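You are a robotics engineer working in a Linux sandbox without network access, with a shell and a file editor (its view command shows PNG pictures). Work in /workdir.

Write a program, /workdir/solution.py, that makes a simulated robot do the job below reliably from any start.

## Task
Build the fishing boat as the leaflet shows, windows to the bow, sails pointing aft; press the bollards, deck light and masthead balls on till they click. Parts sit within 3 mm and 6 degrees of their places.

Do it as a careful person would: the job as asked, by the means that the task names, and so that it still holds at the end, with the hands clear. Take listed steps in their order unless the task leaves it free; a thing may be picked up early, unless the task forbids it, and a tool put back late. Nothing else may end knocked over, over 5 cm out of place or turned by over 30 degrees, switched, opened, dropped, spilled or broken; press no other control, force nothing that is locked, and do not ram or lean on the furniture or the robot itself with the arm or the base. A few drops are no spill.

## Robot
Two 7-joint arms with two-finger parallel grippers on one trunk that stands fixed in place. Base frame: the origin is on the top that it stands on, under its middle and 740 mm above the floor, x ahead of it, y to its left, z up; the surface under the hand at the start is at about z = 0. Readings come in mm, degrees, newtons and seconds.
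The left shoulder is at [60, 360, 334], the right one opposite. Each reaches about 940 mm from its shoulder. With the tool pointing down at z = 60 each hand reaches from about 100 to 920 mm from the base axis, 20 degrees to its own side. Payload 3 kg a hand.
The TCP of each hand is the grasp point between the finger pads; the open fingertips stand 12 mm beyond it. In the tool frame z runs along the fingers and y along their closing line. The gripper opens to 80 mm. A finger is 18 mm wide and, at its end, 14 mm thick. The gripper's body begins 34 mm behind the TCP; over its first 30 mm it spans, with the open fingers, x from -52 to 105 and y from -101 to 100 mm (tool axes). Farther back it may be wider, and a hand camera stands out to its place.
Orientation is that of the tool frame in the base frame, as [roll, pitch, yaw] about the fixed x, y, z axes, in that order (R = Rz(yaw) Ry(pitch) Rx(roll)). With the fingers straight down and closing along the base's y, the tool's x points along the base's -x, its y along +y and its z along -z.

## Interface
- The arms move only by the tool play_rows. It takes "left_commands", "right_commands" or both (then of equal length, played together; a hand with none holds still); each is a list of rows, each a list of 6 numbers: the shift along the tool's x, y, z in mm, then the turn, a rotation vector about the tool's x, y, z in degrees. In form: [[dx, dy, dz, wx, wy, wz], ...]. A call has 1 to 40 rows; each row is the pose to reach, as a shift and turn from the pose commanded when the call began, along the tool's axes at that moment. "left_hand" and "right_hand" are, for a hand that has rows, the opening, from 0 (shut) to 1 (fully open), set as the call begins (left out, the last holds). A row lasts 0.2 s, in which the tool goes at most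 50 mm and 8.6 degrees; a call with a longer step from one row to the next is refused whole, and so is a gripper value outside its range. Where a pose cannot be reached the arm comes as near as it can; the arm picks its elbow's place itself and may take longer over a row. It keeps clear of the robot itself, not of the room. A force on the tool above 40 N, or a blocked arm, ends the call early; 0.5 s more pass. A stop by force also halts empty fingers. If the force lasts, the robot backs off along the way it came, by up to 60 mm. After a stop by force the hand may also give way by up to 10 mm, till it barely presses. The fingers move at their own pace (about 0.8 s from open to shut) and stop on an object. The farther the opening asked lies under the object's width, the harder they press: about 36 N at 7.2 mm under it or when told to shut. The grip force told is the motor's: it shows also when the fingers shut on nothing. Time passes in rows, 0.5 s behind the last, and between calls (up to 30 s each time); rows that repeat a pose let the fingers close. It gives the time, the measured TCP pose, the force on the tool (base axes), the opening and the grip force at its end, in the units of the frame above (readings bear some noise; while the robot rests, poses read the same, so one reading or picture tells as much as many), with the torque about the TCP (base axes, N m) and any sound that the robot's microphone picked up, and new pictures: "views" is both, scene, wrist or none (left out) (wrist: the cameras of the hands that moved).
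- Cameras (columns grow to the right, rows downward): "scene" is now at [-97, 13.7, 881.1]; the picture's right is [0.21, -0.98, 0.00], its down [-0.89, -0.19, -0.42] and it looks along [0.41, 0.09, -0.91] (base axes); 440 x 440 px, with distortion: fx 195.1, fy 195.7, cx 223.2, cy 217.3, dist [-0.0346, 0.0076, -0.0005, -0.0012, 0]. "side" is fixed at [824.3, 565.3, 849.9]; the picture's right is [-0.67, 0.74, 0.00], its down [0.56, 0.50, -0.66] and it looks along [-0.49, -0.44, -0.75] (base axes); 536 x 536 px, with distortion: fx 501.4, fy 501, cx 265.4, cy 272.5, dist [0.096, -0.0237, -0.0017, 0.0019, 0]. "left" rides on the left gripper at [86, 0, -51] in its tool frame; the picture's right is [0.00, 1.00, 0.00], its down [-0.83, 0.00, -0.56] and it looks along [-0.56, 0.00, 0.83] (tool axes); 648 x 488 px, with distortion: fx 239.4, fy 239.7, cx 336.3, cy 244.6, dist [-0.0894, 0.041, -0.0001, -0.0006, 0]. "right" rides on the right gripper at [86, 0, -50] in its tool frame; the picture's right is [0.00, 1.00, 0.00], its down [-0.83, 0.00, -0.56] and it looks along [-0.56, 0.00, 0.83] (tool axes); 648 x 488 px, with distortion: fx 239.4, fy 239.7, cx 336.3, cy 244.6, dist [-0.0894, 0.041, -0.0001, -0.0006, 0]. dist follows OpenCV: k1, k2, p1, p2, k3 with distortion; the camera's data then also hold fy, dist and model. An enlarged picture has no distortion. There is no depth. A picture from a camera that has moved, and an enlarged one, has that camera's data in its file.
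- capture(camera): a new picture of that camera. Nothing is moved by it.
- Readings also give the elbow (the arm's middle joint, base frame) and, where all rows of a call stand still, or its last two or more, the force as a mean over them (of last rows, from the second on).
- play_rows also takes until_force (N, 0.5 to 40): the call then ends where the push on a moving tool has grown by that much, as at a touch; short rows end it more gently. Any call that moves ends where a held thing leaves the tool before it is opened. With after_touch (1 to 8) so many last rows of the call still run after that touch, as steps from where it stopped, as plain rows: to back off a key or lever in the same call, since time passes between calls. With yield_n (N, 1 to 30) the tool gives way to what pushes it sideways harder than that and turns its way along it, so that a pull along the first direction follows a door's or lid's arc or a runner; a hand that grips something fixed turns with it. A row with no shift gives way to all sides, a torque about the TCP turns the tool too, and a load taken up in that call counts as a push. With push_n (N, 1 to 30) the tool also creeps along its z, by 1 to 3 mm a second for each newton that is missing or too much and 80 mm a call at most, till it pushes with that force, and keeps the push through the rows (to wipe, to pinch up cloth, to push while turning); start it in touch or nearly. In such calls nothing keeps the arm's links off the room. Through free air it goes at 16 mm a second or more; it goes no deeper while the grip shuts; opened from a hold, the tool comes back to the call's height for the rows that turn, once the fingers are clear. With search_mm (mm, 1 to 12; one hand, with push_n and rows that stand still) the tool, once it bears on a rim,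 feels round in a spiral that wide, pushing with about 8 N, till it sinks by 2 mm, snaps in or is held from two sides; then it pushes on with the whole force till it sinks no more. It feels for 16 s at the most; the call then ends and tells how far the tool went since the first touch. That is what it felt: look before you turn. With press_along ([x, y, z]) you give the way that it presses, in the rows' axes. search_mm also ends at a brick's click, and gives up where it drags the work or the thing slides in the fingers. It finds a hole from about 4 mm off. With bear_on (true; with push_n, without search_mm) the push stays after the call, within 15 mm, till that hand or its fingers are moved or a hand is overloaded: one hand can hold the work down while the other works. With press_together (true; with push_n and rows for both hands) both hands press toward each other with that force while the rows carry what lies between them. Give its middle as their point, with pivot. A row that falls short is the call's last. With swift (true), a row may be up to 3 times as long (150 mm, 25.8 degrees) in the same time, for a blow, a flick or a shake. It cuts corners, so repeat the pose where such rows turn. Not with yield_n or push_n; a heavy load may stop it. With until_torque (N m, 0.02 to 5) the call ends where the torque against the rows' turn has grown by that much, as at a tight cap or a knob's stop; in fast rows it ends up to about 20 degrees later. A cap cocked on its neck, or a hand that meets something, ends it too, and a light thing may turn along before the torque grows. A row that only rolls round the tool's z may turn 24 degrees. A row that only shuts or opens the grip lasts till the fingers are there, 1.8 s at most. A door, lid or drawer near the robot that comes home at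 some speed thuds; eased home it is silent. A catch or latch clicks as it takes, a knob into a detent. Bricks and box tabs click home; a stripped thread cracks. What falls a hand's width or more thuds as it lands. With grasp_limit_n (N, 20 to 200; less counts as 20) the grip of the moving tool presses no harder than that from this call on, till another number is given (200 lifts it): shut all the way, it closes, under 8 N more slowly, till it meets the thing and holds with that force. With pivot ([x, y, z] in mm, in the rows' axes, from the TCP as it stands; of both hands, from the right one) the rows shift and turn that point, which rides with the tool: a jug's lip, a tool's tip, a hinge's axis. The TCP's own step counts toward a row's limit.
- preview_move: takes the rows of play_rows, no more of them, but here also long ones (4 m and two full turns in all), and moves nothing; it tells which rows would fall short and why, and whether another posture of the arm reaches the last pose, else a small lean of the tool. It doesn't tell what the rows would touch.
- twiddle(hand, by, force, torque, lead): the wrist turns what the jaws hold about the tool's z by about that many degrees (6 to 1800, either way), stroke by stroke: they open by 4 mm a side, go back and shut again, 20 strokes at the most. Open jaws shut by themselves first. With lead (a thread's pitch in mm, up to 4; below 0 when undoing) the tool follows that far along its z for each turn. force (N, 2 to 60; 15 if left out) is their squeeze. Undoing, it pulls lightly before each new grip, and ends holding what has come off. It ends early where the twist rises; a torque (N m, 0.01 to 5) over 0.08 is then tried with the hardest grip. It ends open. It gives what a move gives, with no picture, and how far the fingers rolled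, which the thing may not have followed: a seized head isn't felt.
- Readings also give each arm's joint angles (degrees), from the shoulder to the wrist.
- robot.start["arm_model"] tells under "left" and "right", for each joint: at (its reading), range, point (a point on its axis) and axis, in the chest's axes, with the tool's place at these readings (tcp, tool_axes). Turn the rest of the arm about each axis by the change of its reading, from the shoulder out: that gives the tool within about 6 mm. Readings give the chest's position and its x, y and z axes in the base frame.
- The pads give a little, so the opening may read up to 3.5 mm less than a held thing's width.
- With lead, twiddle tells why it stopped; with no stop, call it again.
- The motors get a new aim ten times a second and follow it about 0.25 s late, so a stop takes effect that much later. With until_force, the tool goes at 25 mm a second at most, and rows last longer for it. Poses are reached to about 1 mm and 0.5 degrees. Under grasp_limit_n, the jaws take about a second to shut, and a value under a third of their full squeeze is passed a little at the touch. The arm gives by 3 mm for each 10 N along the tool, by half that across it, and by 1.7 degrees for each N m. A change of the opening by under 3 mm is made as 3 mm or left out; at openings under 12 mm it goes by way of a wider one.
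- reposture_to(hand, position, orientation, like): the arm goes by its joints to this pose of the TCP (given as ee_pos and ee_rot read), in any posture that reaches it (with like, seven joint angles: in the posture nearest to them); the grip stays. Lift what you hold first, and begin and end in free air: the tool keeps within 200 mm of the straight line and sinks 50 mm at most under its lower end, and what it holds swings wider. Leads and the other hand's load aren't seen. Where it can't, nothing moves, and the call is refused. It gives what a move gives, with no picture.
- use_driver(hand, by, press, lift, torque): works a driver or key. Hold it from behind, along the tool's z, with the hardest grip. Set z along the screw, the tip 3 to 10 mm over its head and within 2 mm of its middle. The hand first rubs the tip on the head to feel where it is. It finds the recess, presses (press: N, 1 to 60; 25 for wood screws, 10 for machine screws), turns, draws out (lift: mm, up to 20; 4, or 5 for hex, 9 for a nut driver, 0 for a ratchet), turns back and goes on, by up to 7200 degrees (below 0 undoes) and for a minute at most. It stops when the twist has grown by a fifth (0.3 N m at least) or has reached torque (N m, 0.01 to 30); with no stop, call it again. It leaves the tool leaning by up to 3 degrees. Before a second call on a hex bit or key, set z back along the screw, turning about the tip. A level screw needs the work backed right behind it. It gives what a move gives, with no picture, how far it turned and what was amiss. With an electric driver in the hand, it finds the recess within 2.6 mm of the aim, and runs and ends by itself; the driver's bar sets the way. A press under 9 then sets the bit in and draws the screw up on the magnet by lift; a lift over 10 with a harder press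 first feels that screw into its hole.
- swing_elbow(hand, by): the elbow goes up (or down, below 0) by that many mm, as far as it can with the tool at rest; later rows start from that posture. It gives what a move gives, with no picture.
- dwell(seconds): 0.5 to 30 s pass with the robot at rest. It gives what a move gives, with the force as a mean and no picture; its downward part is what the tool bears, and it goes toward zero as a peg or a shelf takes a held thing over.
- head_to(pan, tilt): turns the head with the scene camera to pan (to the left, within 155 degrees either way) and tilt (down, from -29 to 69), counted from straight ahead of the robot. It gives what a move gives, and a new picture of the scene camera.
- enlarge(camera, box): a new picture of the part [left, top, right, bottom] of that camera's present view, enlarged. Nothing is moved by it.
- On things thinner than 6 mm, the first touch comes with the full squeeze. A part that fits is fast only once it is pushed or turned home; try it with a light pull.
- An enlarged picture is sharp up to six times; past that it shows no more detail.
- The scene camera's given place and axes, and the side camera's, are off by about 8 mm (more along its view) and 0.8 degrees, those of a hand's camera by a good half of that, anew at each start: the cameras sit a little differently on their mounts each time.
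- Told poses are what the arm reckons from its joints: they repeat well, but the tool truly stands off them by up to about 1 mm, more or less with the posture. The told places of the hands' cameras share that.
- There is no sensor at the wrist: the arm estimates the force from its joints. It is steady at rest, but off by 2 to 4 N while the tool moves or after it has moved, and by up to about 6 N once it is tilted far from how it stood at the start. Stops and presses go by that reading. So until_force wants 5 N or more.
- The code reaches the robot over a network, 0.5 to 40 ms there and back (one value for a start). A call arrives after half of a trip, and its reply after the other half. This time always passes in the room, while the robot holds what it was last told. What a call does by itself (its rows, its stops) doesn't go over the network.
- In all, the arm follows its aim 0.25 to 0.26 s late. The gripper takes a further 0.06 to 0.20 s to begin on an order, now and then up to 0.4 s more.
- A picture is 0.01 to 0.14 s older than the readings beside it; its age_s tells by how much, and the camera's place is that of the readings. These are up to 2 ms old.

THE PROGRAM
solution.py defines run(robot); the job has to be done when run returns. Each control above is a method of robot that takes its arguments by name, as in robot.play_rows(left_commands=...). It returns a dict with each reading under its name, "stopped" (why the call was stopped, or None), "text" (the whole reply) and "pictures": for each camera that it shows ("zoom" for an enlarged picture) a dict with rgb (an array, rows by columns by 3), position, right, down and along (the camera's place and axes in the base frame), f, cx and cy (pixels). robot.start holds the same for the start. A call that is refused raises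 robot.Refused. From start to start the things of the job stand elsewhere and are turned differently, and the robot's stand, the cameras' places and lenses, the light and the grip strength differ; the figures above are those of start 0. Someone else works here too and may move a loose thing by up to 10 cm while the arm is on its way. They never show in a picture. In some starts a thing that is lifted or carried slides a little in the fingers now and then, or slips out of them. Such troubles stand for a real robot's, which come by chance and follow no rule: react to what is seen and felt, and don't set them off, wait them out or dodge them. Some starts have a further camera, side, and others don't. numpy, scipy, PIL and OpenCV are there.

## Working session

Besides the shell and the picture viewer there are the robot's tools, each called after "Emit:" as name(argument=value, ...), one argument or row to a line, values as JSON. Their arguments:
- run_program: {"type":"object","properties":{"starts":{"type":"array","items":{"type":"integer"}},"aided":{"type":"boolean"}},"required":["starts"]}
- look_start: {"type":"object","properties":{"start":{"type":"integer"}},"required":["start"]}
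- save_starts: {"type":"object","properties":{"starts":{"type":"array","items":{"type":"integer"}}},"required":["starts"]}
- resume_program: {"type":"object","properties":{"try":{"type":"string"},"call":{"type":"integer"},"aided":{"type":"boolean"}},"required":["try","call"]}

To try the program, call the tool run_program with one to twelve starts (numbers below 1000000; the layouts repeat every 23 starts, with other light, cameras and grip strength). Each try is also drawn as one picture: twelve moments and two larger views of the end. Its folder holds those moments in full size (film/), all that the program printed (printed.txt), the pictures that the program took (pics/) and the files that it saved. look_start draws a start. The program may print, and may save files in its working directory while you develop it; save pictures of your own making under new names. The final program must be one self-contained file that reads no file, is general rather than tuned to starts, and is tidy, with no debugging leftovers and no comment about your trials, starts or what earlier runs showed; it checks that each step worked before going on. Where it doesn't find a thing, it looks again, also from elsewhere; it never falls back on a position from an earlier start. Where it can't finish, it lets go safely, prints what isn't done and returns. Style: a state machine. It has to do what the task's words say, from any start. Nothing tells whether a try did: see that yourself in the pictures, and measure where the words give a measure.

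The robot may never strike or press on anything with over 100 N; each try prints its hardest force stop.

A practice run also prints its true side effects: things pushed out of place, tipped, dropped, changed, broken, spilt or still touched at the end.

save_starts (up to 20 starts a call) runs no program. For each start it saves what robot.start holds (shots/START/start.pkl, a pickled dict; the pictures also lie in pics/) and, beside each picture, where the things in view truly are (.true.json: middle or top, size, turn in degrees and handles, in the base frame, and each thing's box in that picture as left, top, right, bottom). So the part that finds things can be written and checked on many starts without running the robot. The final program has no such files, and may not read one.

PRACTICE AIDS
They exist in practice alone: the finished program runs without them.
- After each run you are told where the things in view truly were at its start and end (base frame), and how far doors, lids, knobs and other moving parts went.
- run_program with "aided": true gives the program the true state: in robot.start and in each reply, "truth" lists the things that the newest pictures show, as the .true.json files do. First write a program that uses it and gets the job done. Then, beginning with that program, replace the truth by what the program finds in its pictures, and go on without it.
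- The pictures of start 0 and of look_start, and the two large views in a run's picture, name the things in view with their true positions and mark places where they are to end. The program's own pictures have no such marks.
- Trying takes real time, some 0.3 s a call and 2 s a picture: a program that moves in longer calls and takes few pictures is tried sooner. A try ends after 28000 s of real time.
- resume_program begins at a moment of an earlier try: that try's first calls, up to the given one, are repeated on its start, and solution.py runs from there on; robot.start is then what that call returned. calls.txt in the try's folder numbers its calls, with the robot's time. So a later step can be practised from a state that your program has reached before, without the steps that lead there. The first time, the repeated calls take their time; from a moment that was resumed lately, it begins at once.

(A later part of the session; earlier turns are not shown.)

View /workdir/v/a.png

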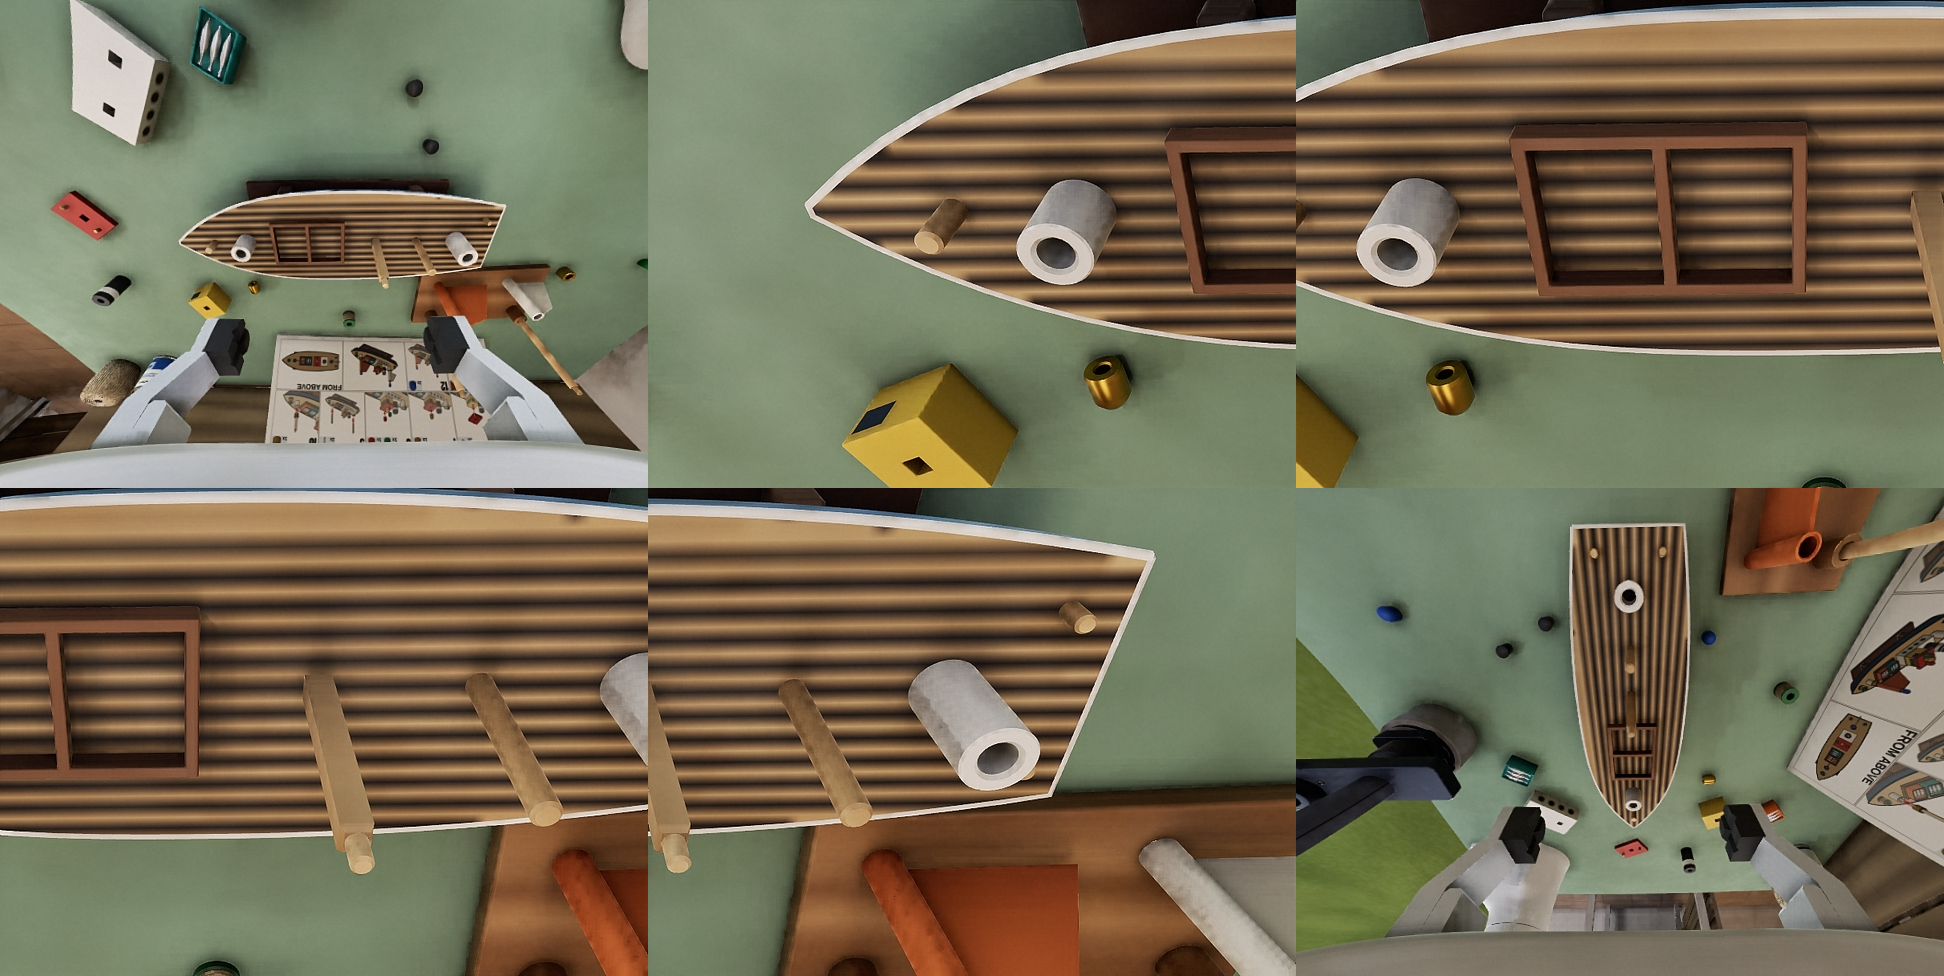

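View /workdir/v/b.png

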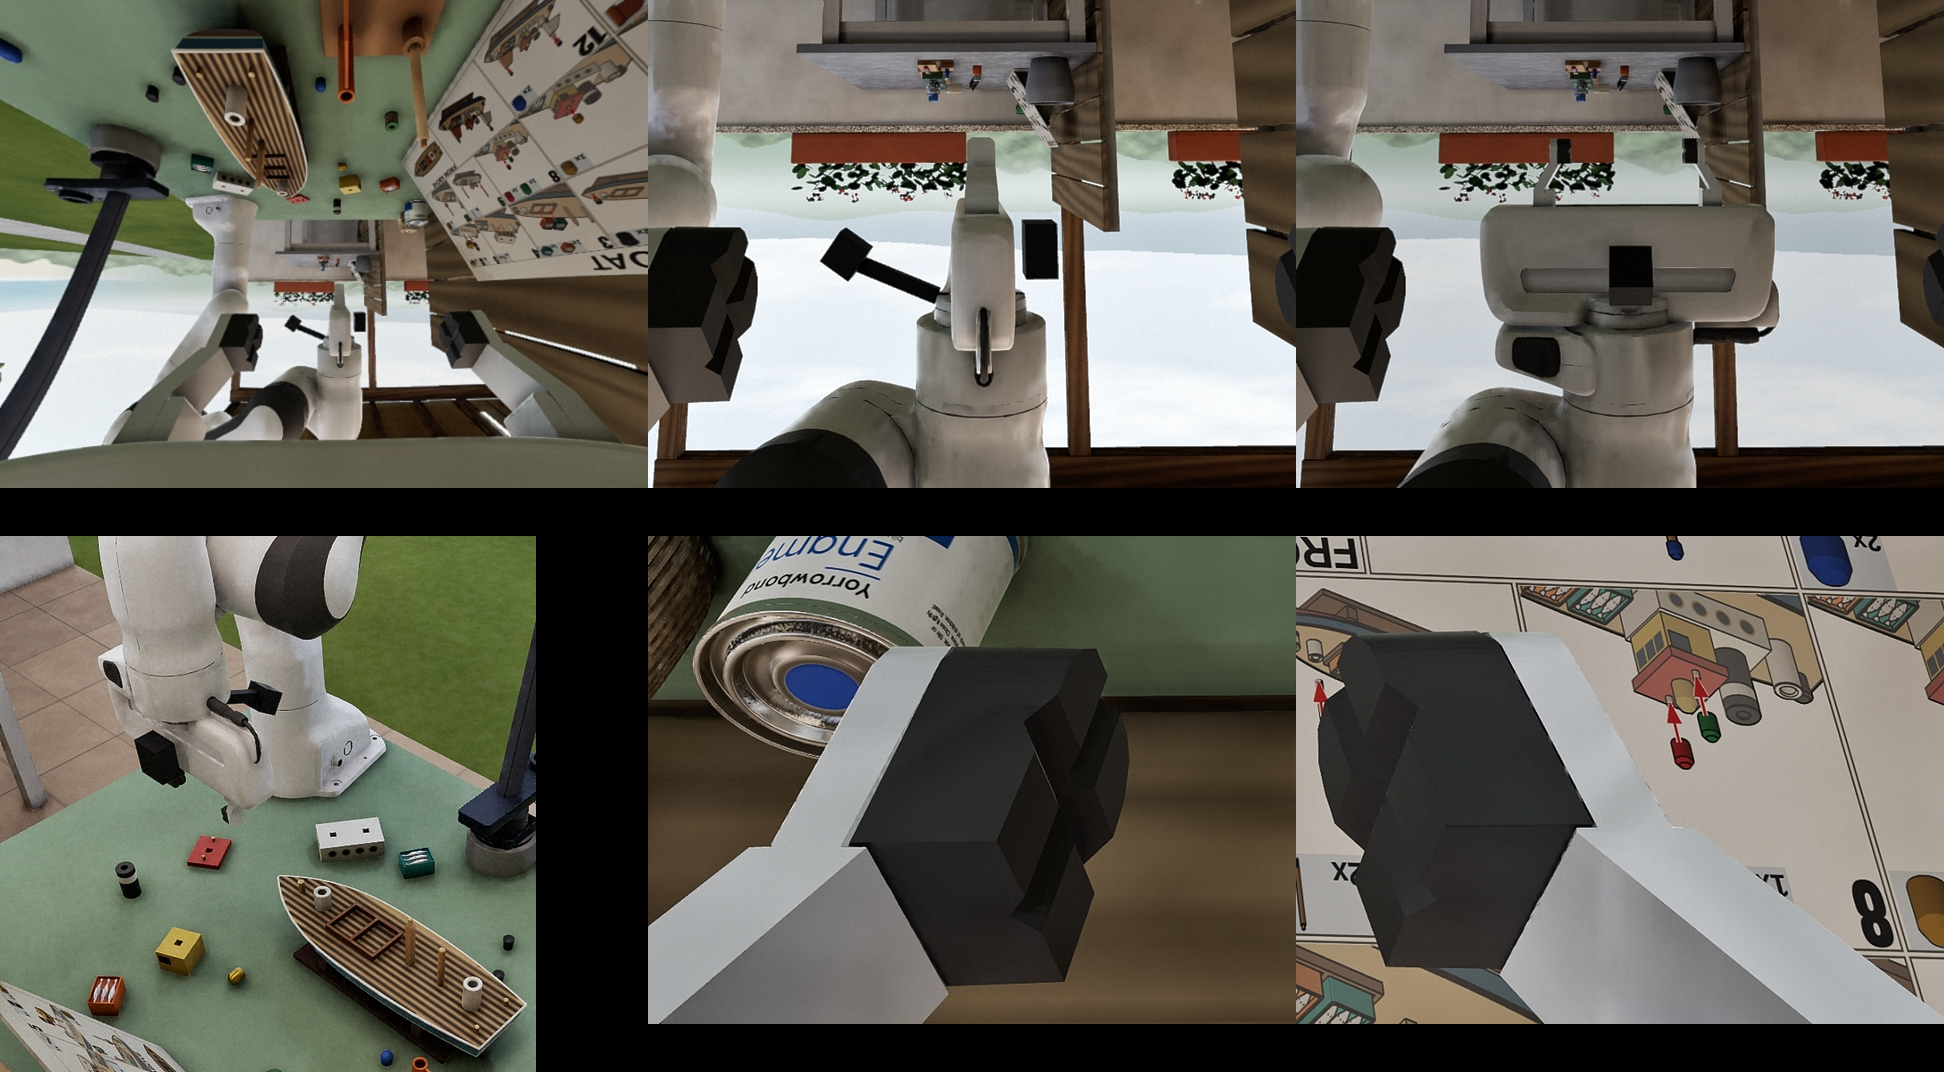

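```bash
cd /workdir; cat > dev/x2.py <<'E'
def run(robot):
    x=X(robot); h='right'
    T={t['name']:np.array(t['centre']) for t in robot.start['truth']}
    L=np.array([600,110,40.])
    k=0
    for yaw,tilt,dist,off in [(0,0,330,0),(0,0,330,-12),(0,-20,300,0),(0,20,330,0),(40,0,320,0),(40,20,330,-10),(80,20,340,0),(-35,0,320,0),(-35,20,340,0),(0,0,420,0),(20,-15,280,5),(0,30,330,0)]:
        x.aim(h,L,yaw,dist,tilt=tilt,off=off,hold=2)
        print(k,x.pose(h)[0])
        x.zoom_at(h,L+[0,0,0],2,f'cal_{k}_0')
        x.zoom_at(h,L+[0,0,0],4,f'cal_{k}_1')
        k+=1
    x.move(h,[400,0,300],ori(0))
    H=np.array([285,40,0.])
    k=0
    for yaw,tilt in ((0,0),(60,10),(90,25),(180,0),(0,-25)):
        x.move(h,x.pose(h)[0]*[1,1,0]+[0,0,260],x.pose(h)[1])
        for j,(dy,z) in enumerate(((-125,75),(-50,70),(45,100),(150,80))):
            x.aim(h,H+[0,dy,z],yaw,230 if tilt>=0 else 240,tilt=tilt,hold=2)
            print(k,j,x.pose(h)[0])
            x.zoom_at(h,H+[0,dy,z],4,f'hull_{k}_{j}')
        k+=1
    x.move(h,[400,0,260],ori(0))
    for n in ['wheelhouse','cabin roof','smokestack','deck light','orange fish load','winch drum','deckhouse']:
        for k,(yaw,tilt,d) in enumerate(((0,0,170),(90,30,190),(120,-5,170))):
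            if n=='deckhouse' and k!=1: yaw=(150,0,190)[k]
            if n=='winch drum' or n=='deck light': d+=50
            x.move(h,x.pose(h)[0]*[1,1,0]+[0,0,220],x.pose(h)[1])
            R=ori(yaw,tilt); a=np.radians(34); p=T[n]-R@(np.array([86,0,-51.])+d*np.array([-np.sin(a),0,np.cos(a)]))
            x.move(h,[p[0],p[1],220],R)
            x.aim(h,T[n],yaw,d,tilt=tilt,hold=2)
            x.zoom_at(h,T[n],6 if n not in('deckhouse',) else 3.5,f'{n.replace(" ","_")}_{k}')
    x.move(h,x.pose(h)[0]*[1,1,0]+[0,0,220],x.pose(h)[1])
E
cat dev/x_lib.py dev/x2.py > solution.py
```

```text
(no output)
```

Emit:
run_program(
  starts=[0],
  aided=true,
)

```text
start 0: the program ran to its end; ended at 128 s after 168 calls; force stops 0; side effects: none; picture: runs/005_start0/film.png
truly, at the start (base frame, mm): boat hull middle [285.0, 40.0, 68.0], turned -90.0 degrees; deckhouse middle [132.0, -169.0, 13.0], turned -37.0 degrees; wheelhouse middle [432.0, -172.0, 16.0], turned -67.0 degrees; cabin roof middle [278.0, -305.0, 8.0], turned -59.0 degrees; red side lamp middle [362.0, 593.0, 9.0], turned -5.0 degrees; green side lamp middle [371.0, 528.0, 9.0], turned -174.0 degrees; smokestack middle [400.0, -322.0, 23.0], turned 97.0 degrees; teal fish load middle [105.0, -67.0, 12.0], turned -122.0 degrees; orange fish load middle [537.0, -183.0, 12.0], turned 130.0 degrees; winch drum middle [486.0, 61.0, 11.0], turned 165.0 degrees; mast middle [474.0, 205.0, 82.0], turned -88.0 degrees; orange sail middle [403.0, 239.0, 54.0], turned -88.0 degrees; mast middle [469.0, 355.0, 82.0], turned -88.0 degrees; white sail middle [399.0, 342.0, 48.0], turned -88.0 degrees; mast collar middle [390.0, 416.0, 8.0], turned -80.0 degrees; deck light middle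 [410.0, -94.0, 8.0], turned 17.0 degrees
truly, at the end (base frame, mm): boat hull middle [285.0, 40.0, 68.0], turned -90.0 degrees; deckhouse middle [132.0, -169.0, 13.0], turned -37.0 degrees; wheelhouse middle [432.0, -172.0, 16.0], turned -67.0 degrees; cabin roof middle [278.0, -305.0, 8.0], turned -59.0 degrees; red side lamp middle [362.0, 593.0, 9.0], turned -5.0 degrees; green side lamp middle [371.0, 528.0, 9.0], turned -174.0 degrees; smokestack middle [400.0, -322.0, 23.0], turned 97.0 degrees; teal fish load middle [105.0, -67.0, 12.0], turned -122.0 degrees; orange fish load middle [537.0, -183.0, 12.0], turned 130.0 degrees; winch drum middle [486.0, 61.0, 11.0], turned 165.0 degrees; mast middle [474.0, 205.0, 82.0], turned -88.0 degrees; orange sail middle [403.0, 239.0, 54.0], turned -88.0 degrees; mast middle [469.0, 355.0, 82.0], turned -88.0 degrees; white sail middle [399.0, 342.0, 48.0], turned -88.0 degrees; mast collar middle [390.0, 416.0, 8.0], turned -80.0 degrees; deck light middle [410.0, -94.0, 8.0], turned 17.0 degrees
] [-297.6 -149.3   55.9] time: 112.9
left_ee_pos: [421.4, 557.4, 345.0]
left_ee_rot: [-180.0, 0.1, -179.9]
left_ft_force: [1.0, 0.6, 0.7]
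left_torque: [-0.19, -0.12, -0.16]
left_grip_width: 80.0
left_grip_force: 0.1
left_join
short right [510.  19. 220.] [-3.217e+02 -7.520e+01  1.000e-01] time: 114.6
left_ee_pos: [421.4, 557.4, 345.0]
left_ee_rot: [-180.0, 0.1, -180.0]
left_ft_force: [0.9, 0.7, 0.6]
left_torque: [-0.19, -0.12, -0.17]
left_grip_width: 80.0
left_grip_force: 0.0
left_join
short right [510.  19. 139.] [-321.7  -75.2   81.4] time: 115.4
left_ee_pos: [421.4, 557.4, 345.0]
left_ee_rot: [-180.0, 0.1, -180.0]
left_ft_force: [1.0, 0.7, 0.6]
left_torque: [-0.19, -0.11, -0.17]
left_grip_width: 80.0
left_grip_force: 0.1
left_join
short right [ 140. -174.  220.] [ 47.8 117.2   0.2] time: 117.1
left_ee_pos: [421.4, 557.5, 345.0]
left_ee_rot: [-180.0, 0.1, -179.9]
left_ft_force: [0.9, 0.7, 0.7]
left_torque: [-0.19, -0.12, -0.17]
left_grip_width: 80.0
left_grip_force: 0.0
left_join
short right [ 140. -174.  103.] [ 46.7 116.9 117.3] time: 117.9
left_ee_pos: [421.4, 557.4, 345.0]
left_ee_rot: [-180.0, 0.1, -179.9]
left_ft_force: [1.0, 0.6, 0.6]
left_torque: [-0.18, -0.11, -0.16]
left_grip_width: 80.0
left_grip_force: 0.1
left_join
short right [ 132. -133.  220.] [52.9 76.8  0.1] time: 119.6
left_ee_pos: [421.4, 557.4, 344.9]
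left_ee_rot: [-180.0, 0.0, -179.9]
left_ft_force: [1.0, 0.7, 0.4]
left_torque: [-0.19, -0.11, -0.16]
left_grip_width: 80.0
left_grip_force: 0.0
left_join
short right [ 132. -133.  115.] [ 52.1  76.3 104.9] time: 120.4
left_ee_pos: [421.4, 557.4, 345.0]
left_ee_rot: [-180.0, 0.1, -179.9]
left_ft_force: [1.0, 0.7, 0.6]
left_torque: [-0.18, -0.11, -0.17]
left_grip_width: 80.0
left_grip_force: 0.0
left_join
short right [ 149. -166.  220.] [2.  5.  1.5] time: 126.0
left_ee_pos: [421.2, 557.7, 344.9]
left_ee_rot: [-180.0, 0.0, -179.9]
left_ft_force: [1.5, 0.6, 1.0]
left_torque: [-0.21, -0.13, -0.1]
left_grip_width: 80.0
left_grip_force: 0.1
left_joint
short right [ 149. -166.  102.] [  2.    5.1 119.8] time: 126.7
left_ee_pos: [421.2, 557.6, 345.0]
left_ee_rot: [-180.0, 0.1, -179.9]
left_ft_force: [1.5, 0.5, 1.0]
left_torque: [-0.2, -0.14, -0.1]
left_grip_width: 80.0
left_grip_force: 0.1
left_joint 
short right [ 151. -161.  220.] [0.  0.  1.6] time: 127.7
left_ee_pos: [421.2, 557.6, 344.9]
left_ee_rot: [-180.0, 0.1, -179.9]
left_ft_force: [1.5, 0.6, 0.9]
left_torque: [-0.22, -0.13, -0.1]
left_grip_width: 80.0
left_grip_force: 0.1
left_joint
```

```bash
cd /workdir; R=runs/005_start0; grep -E "^(short|[0-9]|STOP)" $R/printed.txt | cut -c1-70; python3 - <<'E'
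import pickle
for n in ['winch_drum_1','winch_drum_2','deckhouse_0','deckhouse_1','deckhouse_2']:
    d=pickle.load(open(f'/workdir/runs/005_start0/{n}.pkl','rb'))['state']; print(n,d['right_ee_pos'],d['right_ee_rot'],d['right_joint angles'],d['right_elbow'])
E
python3 mont.py v/a.png 3 0.8 $R/{wheelhouse,cabin_roof,smokestack,deck_light,orange_fish_load}_{0,1,2}.png
```

```text
0 [501.5 110.2 262.6]
1 [562.2 109.8 295.1]
2 [455.8 109.9 197.5]
3 [583.2 110.1 283.7]
4 [528.7  49.9 254.2]
short right [631. 136. 292.] [-22.4 -19.2  -8.7] time: 11.2
5 [608.5 116.7 283.2]
6 [596.8  91.2 292.5]
7 [523.6 163.5 254.1]
8 [584.5 121.  292.9]
9 [450.9 110.8 337.6]
10 [477.6  65.3 177.9]
short right [626. 110. 282.] [-18.2  -6.7 -12.9] time: 25.6
11 [607.8 103.3 269.1]
0 0 [242.9 -85.  214.4]
0 1 [241.4 -10.3 209.6]
0 2 [242.4  85.4 240.3]
0 3 [242.8 190.4 219.2]
1 0 [ 276.3 -101.2  219.6]
1 1 [276.  -25.1 214.8]
1 2 [275.9  69.7 245.1]
1 3 [276.8 174.2 224.8]
2 0 [285.8 -64.6 220.3]
2 1 [285.   10.7 214.9]
2 2 [284.7 104.8 244.3]
2 3 [284.5 210.7 223.9]
3 0 [327.6 -84.1 214.5]
3 1 [327.3 -10.1 209.4]
3 2 [327.8  84.8 239.8]
3 3 [327.6 189.6 220. ]
short right [179. -85. 189.] [13.2 29.7  6.3] time: 67.1
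4 0 [192.  -55.3 195. ]
short right [179. -10. 184.] [ 13.3 -44.4  11.2] time: 67.9
4 1 [192.1 -54.4 194.9]
short right [179.  85. 214.] [  12.8 -136.3  -19.1] time: 68.7
4 2 [191.6 -51.3 194.6]
short right [179. 190. 194.] [ 1.050e+01 -2.322e+02 -1.000e-01] time: 
4 3 [189.3 -42.2 193.6]
short right [400   0 260] [-209.3  -41.9  -66.4] time: 70.3
short right [ 423. -172.  220.] [-232.   129.8   -0.6] time: 72.0
short right [ 423. -172.  106.] [-231.6  128.6  113.2] time: 72.8
short right [ 432. -136.  220.] [-2.411e+02  9.310e+01  2.000e-01] tim
short right [ 432. -136.  118.] [-241.1   93.1  101.8] time: 75.3
short right [ 440. -187.  220.] [-249.5  143.3   -0.3] time: 77.0
short right [ 440. -187.  105.] [-249.5  143.3  114.9] time: 77.8
short right [ 269. -305.  220.] [-78.4 258.9  -0.4] time: 79.5
short right [ 269. -305.   98.] [-78.9 256.6 121.7] time: 80.3
short right [ 278. -269.  220.] [-88.8 219.8  -0.4] time: 82.0
short right [ 278. -269.  110.] [-89.4 218.6 108.8] time: 82.8
short right [ 286. -320.  220.] [-99.2 269.    0.8] time: 84.5
short right [ 286. -320.   97.] [-99.9 267.7 122.5] time: 85.4
short right [ 391. -322.  220.] [-2.040e+02  2.681e+02  2.000e-01] tim
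short right [ 391. -322.  113.] [-203.4  266.1  107.3] time: 87.9
short right [ 400. -286.  220.] [-212.3  230.6   -0.7] time: 89.6
short right [ 400. -286.  125.] [-212.3  230.6   93.9] time: 90.4
short right [ 408. -337.  220.] [-2.219e+02  2.805e+02  1.000e-01] tim
short right [ 408. -337.  112.] [-221.9  280.5  108.3] time: 92.9
short right [373. -94. 220.] [-186.4   36.9    0. ] time: 94.6
short right [373. -94. 139.] [-186.4   36.9   80.6] time: 95.4
short right [410. -62. 220.] [-223.4    4.7    0. ] time: 97.1
short right [410. -62. 160.] [-223.4    4.7   59.8] time: 97.9
short right [ 434. -136.  220.] [-247.6   78.8    0. ] time: 99.6
short right [ 434. -136.  136.] [-247.6   78.8   84.3] time: 100.4
short right [ 528. -183.  220.] [-3.402e+02  1.262e+02 -1.000e-01] tim
short right [ 528. -183.  102.] [-340.2  126.2  118. ] time: 102.9
short right [ 537. -147.  220.] [-3.493e+02  9.050e+01 -1.000e-01] tim
short right [ 537. -147.  114.] [-349.2   89.9  104.7] time: 105.4
short right [ 545. -198.  220.] [-3.576e+02  1.402e+02  3.000e-01] tim
short right [ 545. -198.  101.] [-357.6  140.2  119.5] time: 107.9
short right [449.  61. 220.] [-2.605e+02 -1.174e+02  2.000e-01] time: 
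short right [449.  61. 142.] [-260.6 -117.5   77.8] time: 110.4
short right [486.  93. 220.] [-297.6 -149.3   -0.9] time: 112.1
short right [486.  93. 163.] [-297.6 -149.3   55.9] time: 112.9
short right [510.  19. 220.] [-3.217e+02 -7.520e+01  1.000e-01] time: 
short right [510.  19. 139.] [-321.7  -75.2   81.4] time: 115.4
short right [ 140. -174.  220.] [ 47.8 117.2   0.2] time: 117.1
short right [ 140. -174.  103.] [ 46.7 116.9 117.3] time: 117.9
short right [ 132. -133.  220.] [52.9 76.8  0.1] time: 119.6
short right [ 132. -133.  115.] [ 52.1  76.3 104.9] time: 120.4
short right [ 149. -166.  220.] [2.  5.  1.5] time: 126.0
short right [ 149. -166.  102.] [  2.    5.1 119.8] time: 126.7
short right [ 151. -161.  220.] [0.  0.  1.6] time: 127.7
winch_drum_1 [188.4, -56.1, 219.1] [177.5, 23.5, 161.3] [158.9, -98.4, -69.6, 159.2, -87.4, 125.2, -209.0] [383.0, -402.1, 315.9]
winch_drum_2 [188.5, -56.1, 220.1] [177.5, 23.5, 161.3] [159.0, -98.4, -69.5, 159.1, -87.3, 125.2, -209.0] [383.3, -401.9, 317.0]
deckhouse_0 [186.5, -56.6, 220.2] [178.0, 23.4, 161.6] [159.6, -98.8, -69.4, 158.9, -86.9, 125.9, -208.8] [384.2, -398.0, 314.1]
deckhouse_1 [184.1, -57.0, 220.3] [178.3, 23.6, 162.1] [160.0, -98.6, -69.4, 158.9, -86.5, 125.9, -208.6] [383.9, -396.0, 315.8]
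deckhouse_2 [150.6, -161.0, 221.6] [179.1, 5.6, 13.7] [118.0, -98.6, -65.4, 173.9, -60.5, 101.1, -80.3] [274.8, -605.1, 321.0]
```

View /workdir/v/a.png

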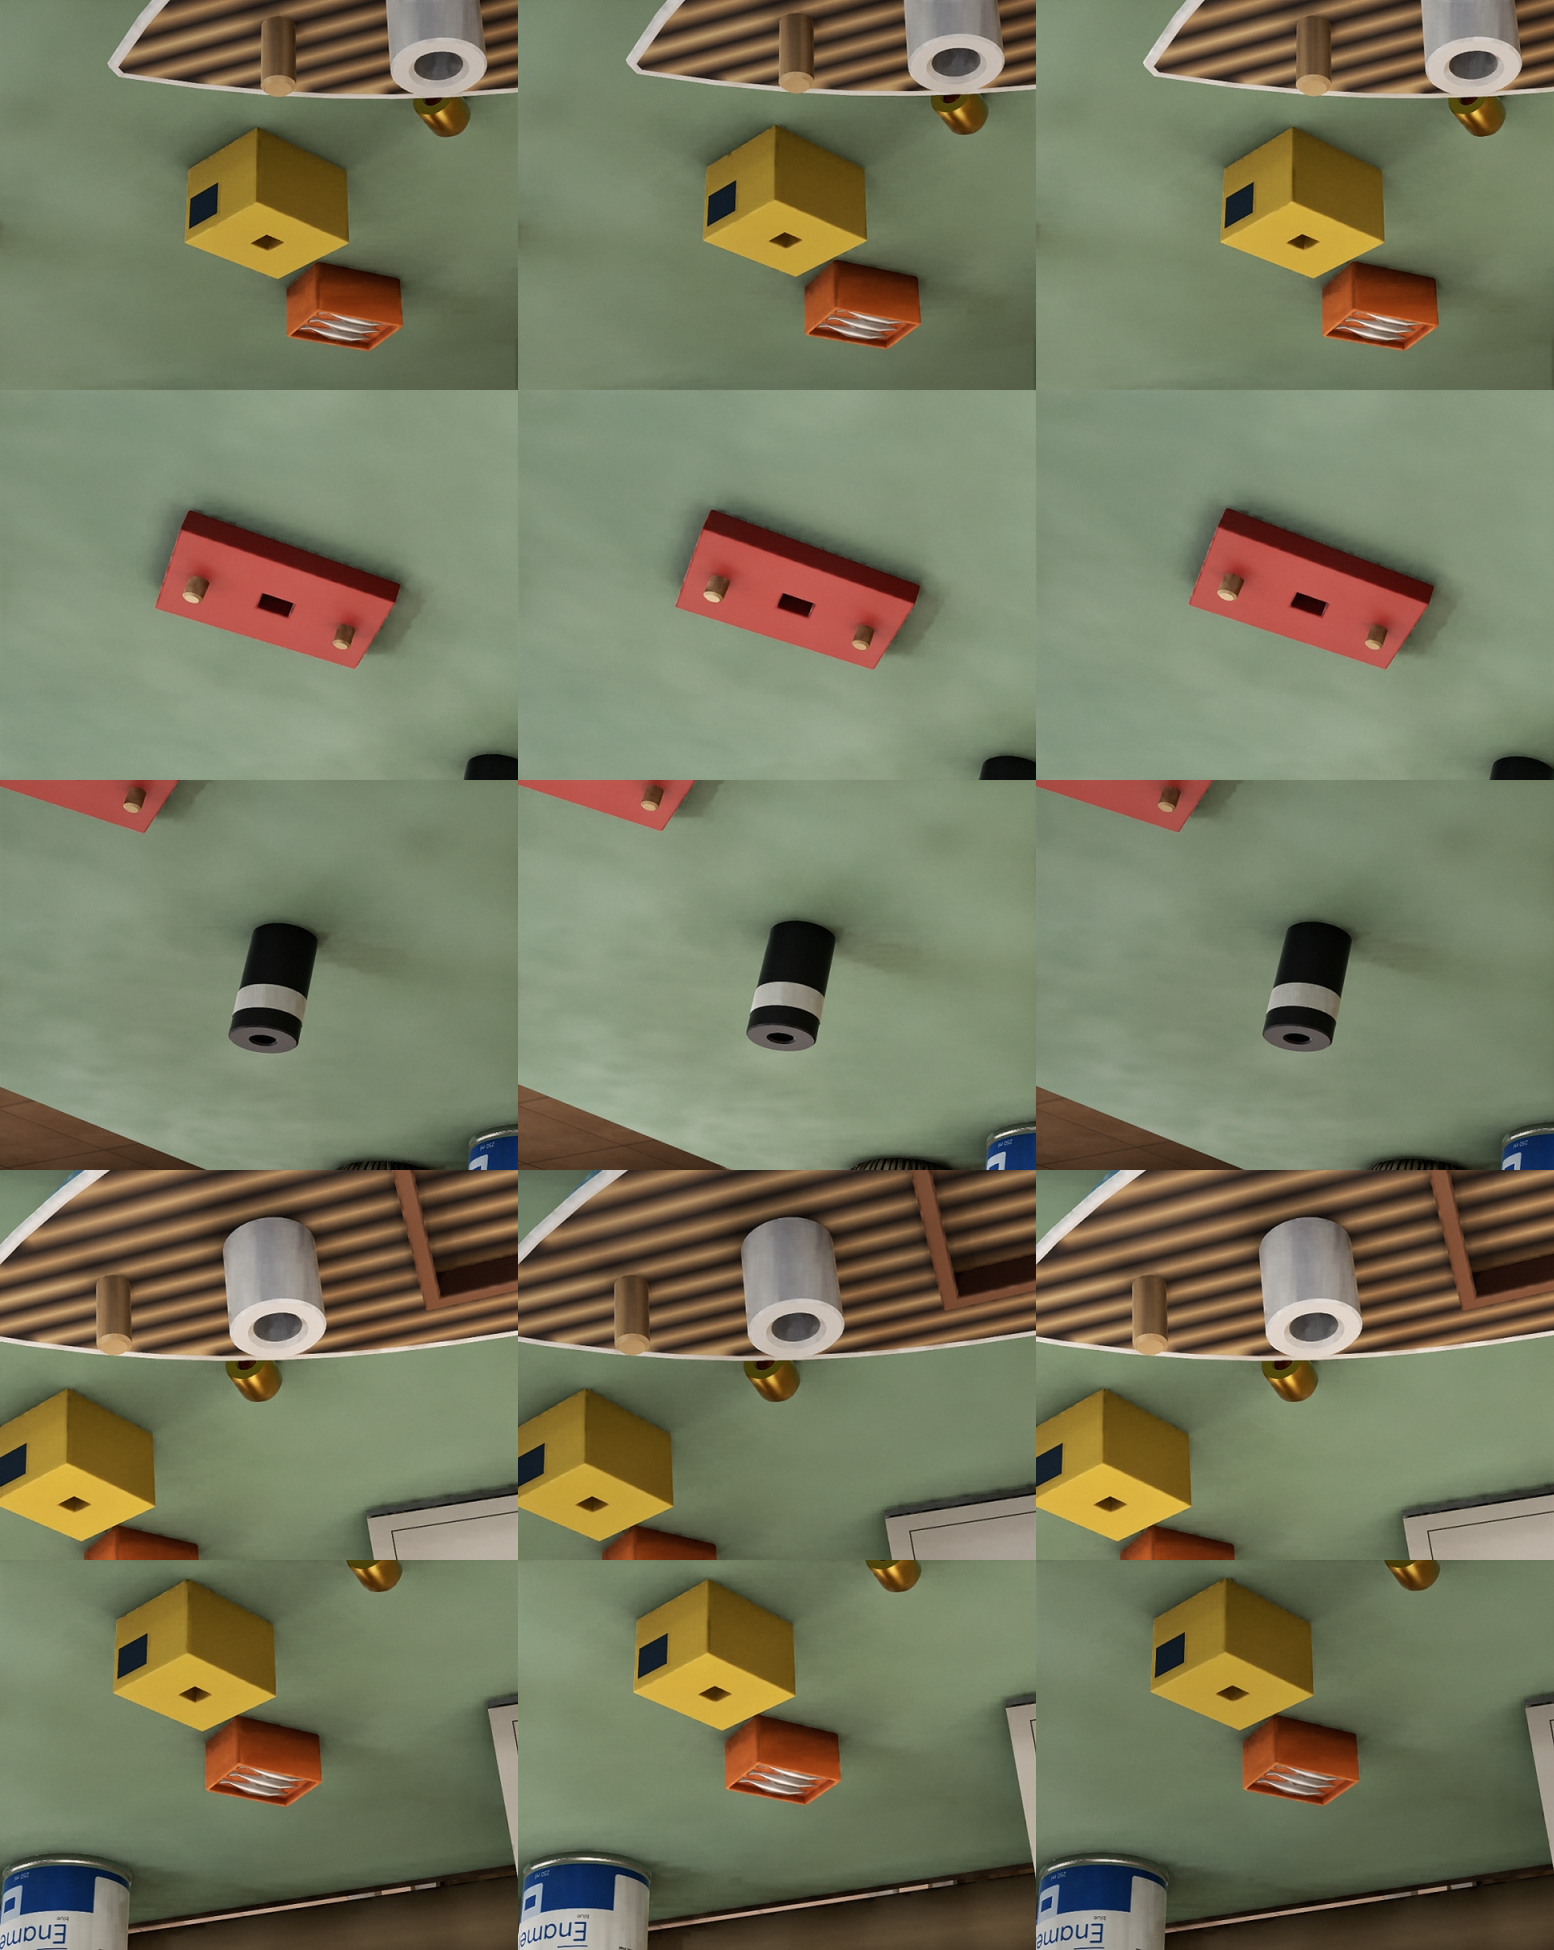

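```bash
cd /workdir; cat > dev/off.py <<'E'
import numpy as np, cv2, pickle, glob, sys
from scipy.spatial.transform import Rotation as Rot
from scipy.optimize import least_squares
def load(name):
    d=pickle.load(open(name+'.pkl','rb')); d['rgb']=cv2.imread(name+'.png')[:,:,::-1].copy()
    h=d['hand']; d['C']=np.array([d['right'],d['down'],d['along']]).T
    if h in('left','right'):
        d['p']=np.array(d['state'][h+'_ee_pos']); d['R']=Rot.from_euler('xyz',d['state'][h+'_ee_rot'],degrees=True).as_matrix()
    return d
def orth(C):
    u,s,vt=np.linalg.svd(C); return u@vt
def corrected(d,c):
    C=orth(d['C']); return d['position']+C@c[:3], C@Rot.from_rotvec(c[3:6],degrees=True).as_matrix()
E
cat > dev/cal0.py <<'E'
from off import *
R='/workdir/runs/005_start0/'
V=[load(R+f'cal_{k}_{j}') for k in range(12) for j in (0,1)]
for v in V[::2]:
    print(np.round(v['R'].T@(v['position']-v['p']),2), np.round(Rot.from_matrix(v['R'].T@orth(v['C'])).as_rotvec(degrees=True),3), v['f'],v['cx'],v['cy'])
sift=cv2.SIFT_create(3000)
F=[sift.detectAndCompute(cv2.cvtColor(v['rgb'],cv2.COLOR_RGB2GRAY),None) for v in V]
M=[]
bf=cv2.BFMatcher()
def rays(v,uv): 
    r=np.c_[(uv[:,0]-v['cx'])/v['f'],(uv[:,1]-v['cy'])/v['f'],np.ones(len(uv))]; return r/np.linalg.norm(r,axis=1)[:,None]
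for i in range(len(V)):
    for j in range(i+1,len(V)):
        if i//2==j//2: continue
        m=[a for a,b in bf.knnMatch(F[i][1],F[j][1],2) if a.distance<0.65*b.distance]
        if len(m)<30: continue
        a=np.array([F[i][0][x.queryIdx].pt for x in m]); b=np.array([F[j][0][x.trainIdx].pt for x in m])
        Hm,inl=cv2.findHomography(a,b,cv2.RANSAC,1.0); inl=inl.ravel()>0
        if inl.sum()<25: continue
        a=a[inl];b=b[inl]; s=np.random.permutation(len(a))[:80]
        M.append((i,j,a[s]-0.25,b[s]-0.25))
print(len(M))
def res(x,free=False):
    out=[]
    n=np.array([x[6],x[7],1.]); 
    P=[]
    for k,v in enumerate(V):
        o,C=corrected(v,x[:6]); w=dict(v); w['f']=v['f']*(1+x[9]); w['cx']=v['cx']+x[10]; w['cy']=v['cy']+x[11]
        if free: o=o+x[12+k//2*6:15+k//2*6]; C=Rot.from_rotvec(x[15+k//2*6:18+k//2*6],degrees=True).as_matrix()@C
        P.append((o,C,w))
    for i,j,a,b in M:
        o,C,w=P[i]; r=rays(w,a)@C.T; t=(x[8]-o@n)/(r@n); X=o+t[:,None]*r
        o,C,w=P[j]; q=(X-o)@C; uv=q[:,:2]/q[:,2:]*w['f']+[w['cx'],w['cy']]
        out.append((uv-b).ravel()*0.3)
    if free: out.append((x[12:].reshape(-1,6)/[.2,.2,.2,.03,.03,.03]).ravel())
    out.append(x[9:12]*[100,1,1])
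    return np.concatenate(out)
x0=np.r_[np.zeros(6),-1.2,0,-650,0,0,0]
s=least_squares(res,x0,loss='soft_l1',f_scale=0.3,x_scale='jac'); print(np.round(s.x,3), np.std(s.fun)/0.3)
s=least_squares(res,np.r_[s.x,np.zeros(72)],args=(True,),loss='soft_l1',f_scale=1,x_scale='jac'); print(np.round(s.x[:12],4), np.median(np.abs(s.fun))/0.3); print(np.round(s.x[12:].reshape(-1,6),3))
np.save('/workdir/dev/cal0_right.npy',s.x[:6])
o,C=corrected(V[0],s.x); print(V[0]['R'].T@(o-V[0]['p']), V[0]['R'].T@C)
E
cd dev; time python3 cal0.py
```

```text
[ 86.4  -0.5 -50.9] [-26.803 -26.822  87.068] 457.0 324.0 244.8
[ 86.4  -0.9 -50.5] [-26.819 -26.785  87.039] 455.5 323.9 347.6
[ 87.    -0.62 -50.53] [-26.833 -26.855  87.024] 457.0 324.0 244.8
[ 86.7   -0.95 -50.42] [-26.811 -26.839  87.019] 457.0 326.0 246.8
[ 86.58  -0.89 -50.6 ] [-26.765 -26.794  87.041] 457.0 324.0 244.8
[ 86.51  -1.06 -50.35] [-26.868 -26.865  87.065] 455.8 321.9 311.6
[ 86.59  -0.59 -50.73] [-26.79  -26.768  87.081] 456.9 321.9 244.9
[ 86.59  -1.03 -50.55] [-26.816 -26.819  87.062] 457.0 324.0 244.8
[ 86.68  -0.89 -50.33] [-26.846 -26.757  87.063] 456.9 324.0 246.9
[ 86.58  -0.74 -50.7 ] [-26.826 -26.777  87.032] 457.0 324.0 244.8
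[ 86.62  -0.93 -50.37] [-26.841 -26.882  87.082] 456.1 325.9 202.3
[ 86.68  -0.67 -50.73] [-26.876 -26.817  87.119] 456.7 315.8 248.8
181
[ 1.722e+00  3.520e-01 -4.273e+00  3.200e-01 -1.830e-01  7.370e-01
 -1.730e+00  1.100e-01 -9.349e+02 -1.000e-03 -3.530e-01 -1.580e-01] 26.519899115550444
[ 1.532000e+00  3.195000e-01 -4.634600e+00  3.171000e-01 -1.523000e-01
  6.257000e-01 -1.729700e+00  1.073000e-01 -9.351629e+02  8.000000e-04
 -4.101000e-01 -2.972000e-01] 0.18894205937897368
[[-0.062 -0.164 -0.196 -0.014  0.014 -0.005]
 [-0.164  0.087  0.111  0.004 -0.005 -0.006]
 [ 0.022 -0.004  0.031 -0.002 -0.001  0.015]
 [-0.016 -0.037 -0.138 -0.006  0.003 -0.013]
 [ 0.149  0.053  0.034 -0.045 -0.013 -0.009]
 [-0.102  0.183 -0.027  0.008  0.017  0.002]
 [ 0.032 -0.094  0.252  0.024  0.007  0.031]
 [-0.021  0.063  0.006  0.01  -0.005 -0.003]
 [ 0.09  -0.019  0.007  0.005 -0.004 -0.003]
 [ 0.034 -0.012  0.019  0.009 -0.008 -0.018]
 [-0.004  0.061 -0.016  0.002 -0.001  0.007]
 [ 0.031 -0.117 -0.056 -0.009  0.     0.006]]
[ 88.74301343   1.03284674 -54.91114488] [[-0.01055054 -0.82980913 -0.55794757]
 [ 0.99993748 -0.01082309 -0.0028117 ]
 [-0.00370554 -0.55794235  0.82987144]]
real	0m7.640s
user	0m10.934s
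sys	0m0.311s
```

```bash
cd /workdir; R=runs/005_start0; python3 mont.py v/a.png 3 1 $R/hull_{0_0,0_3,2_0,2_2,3_2,1_3}.png
```

```text
(no output)
```

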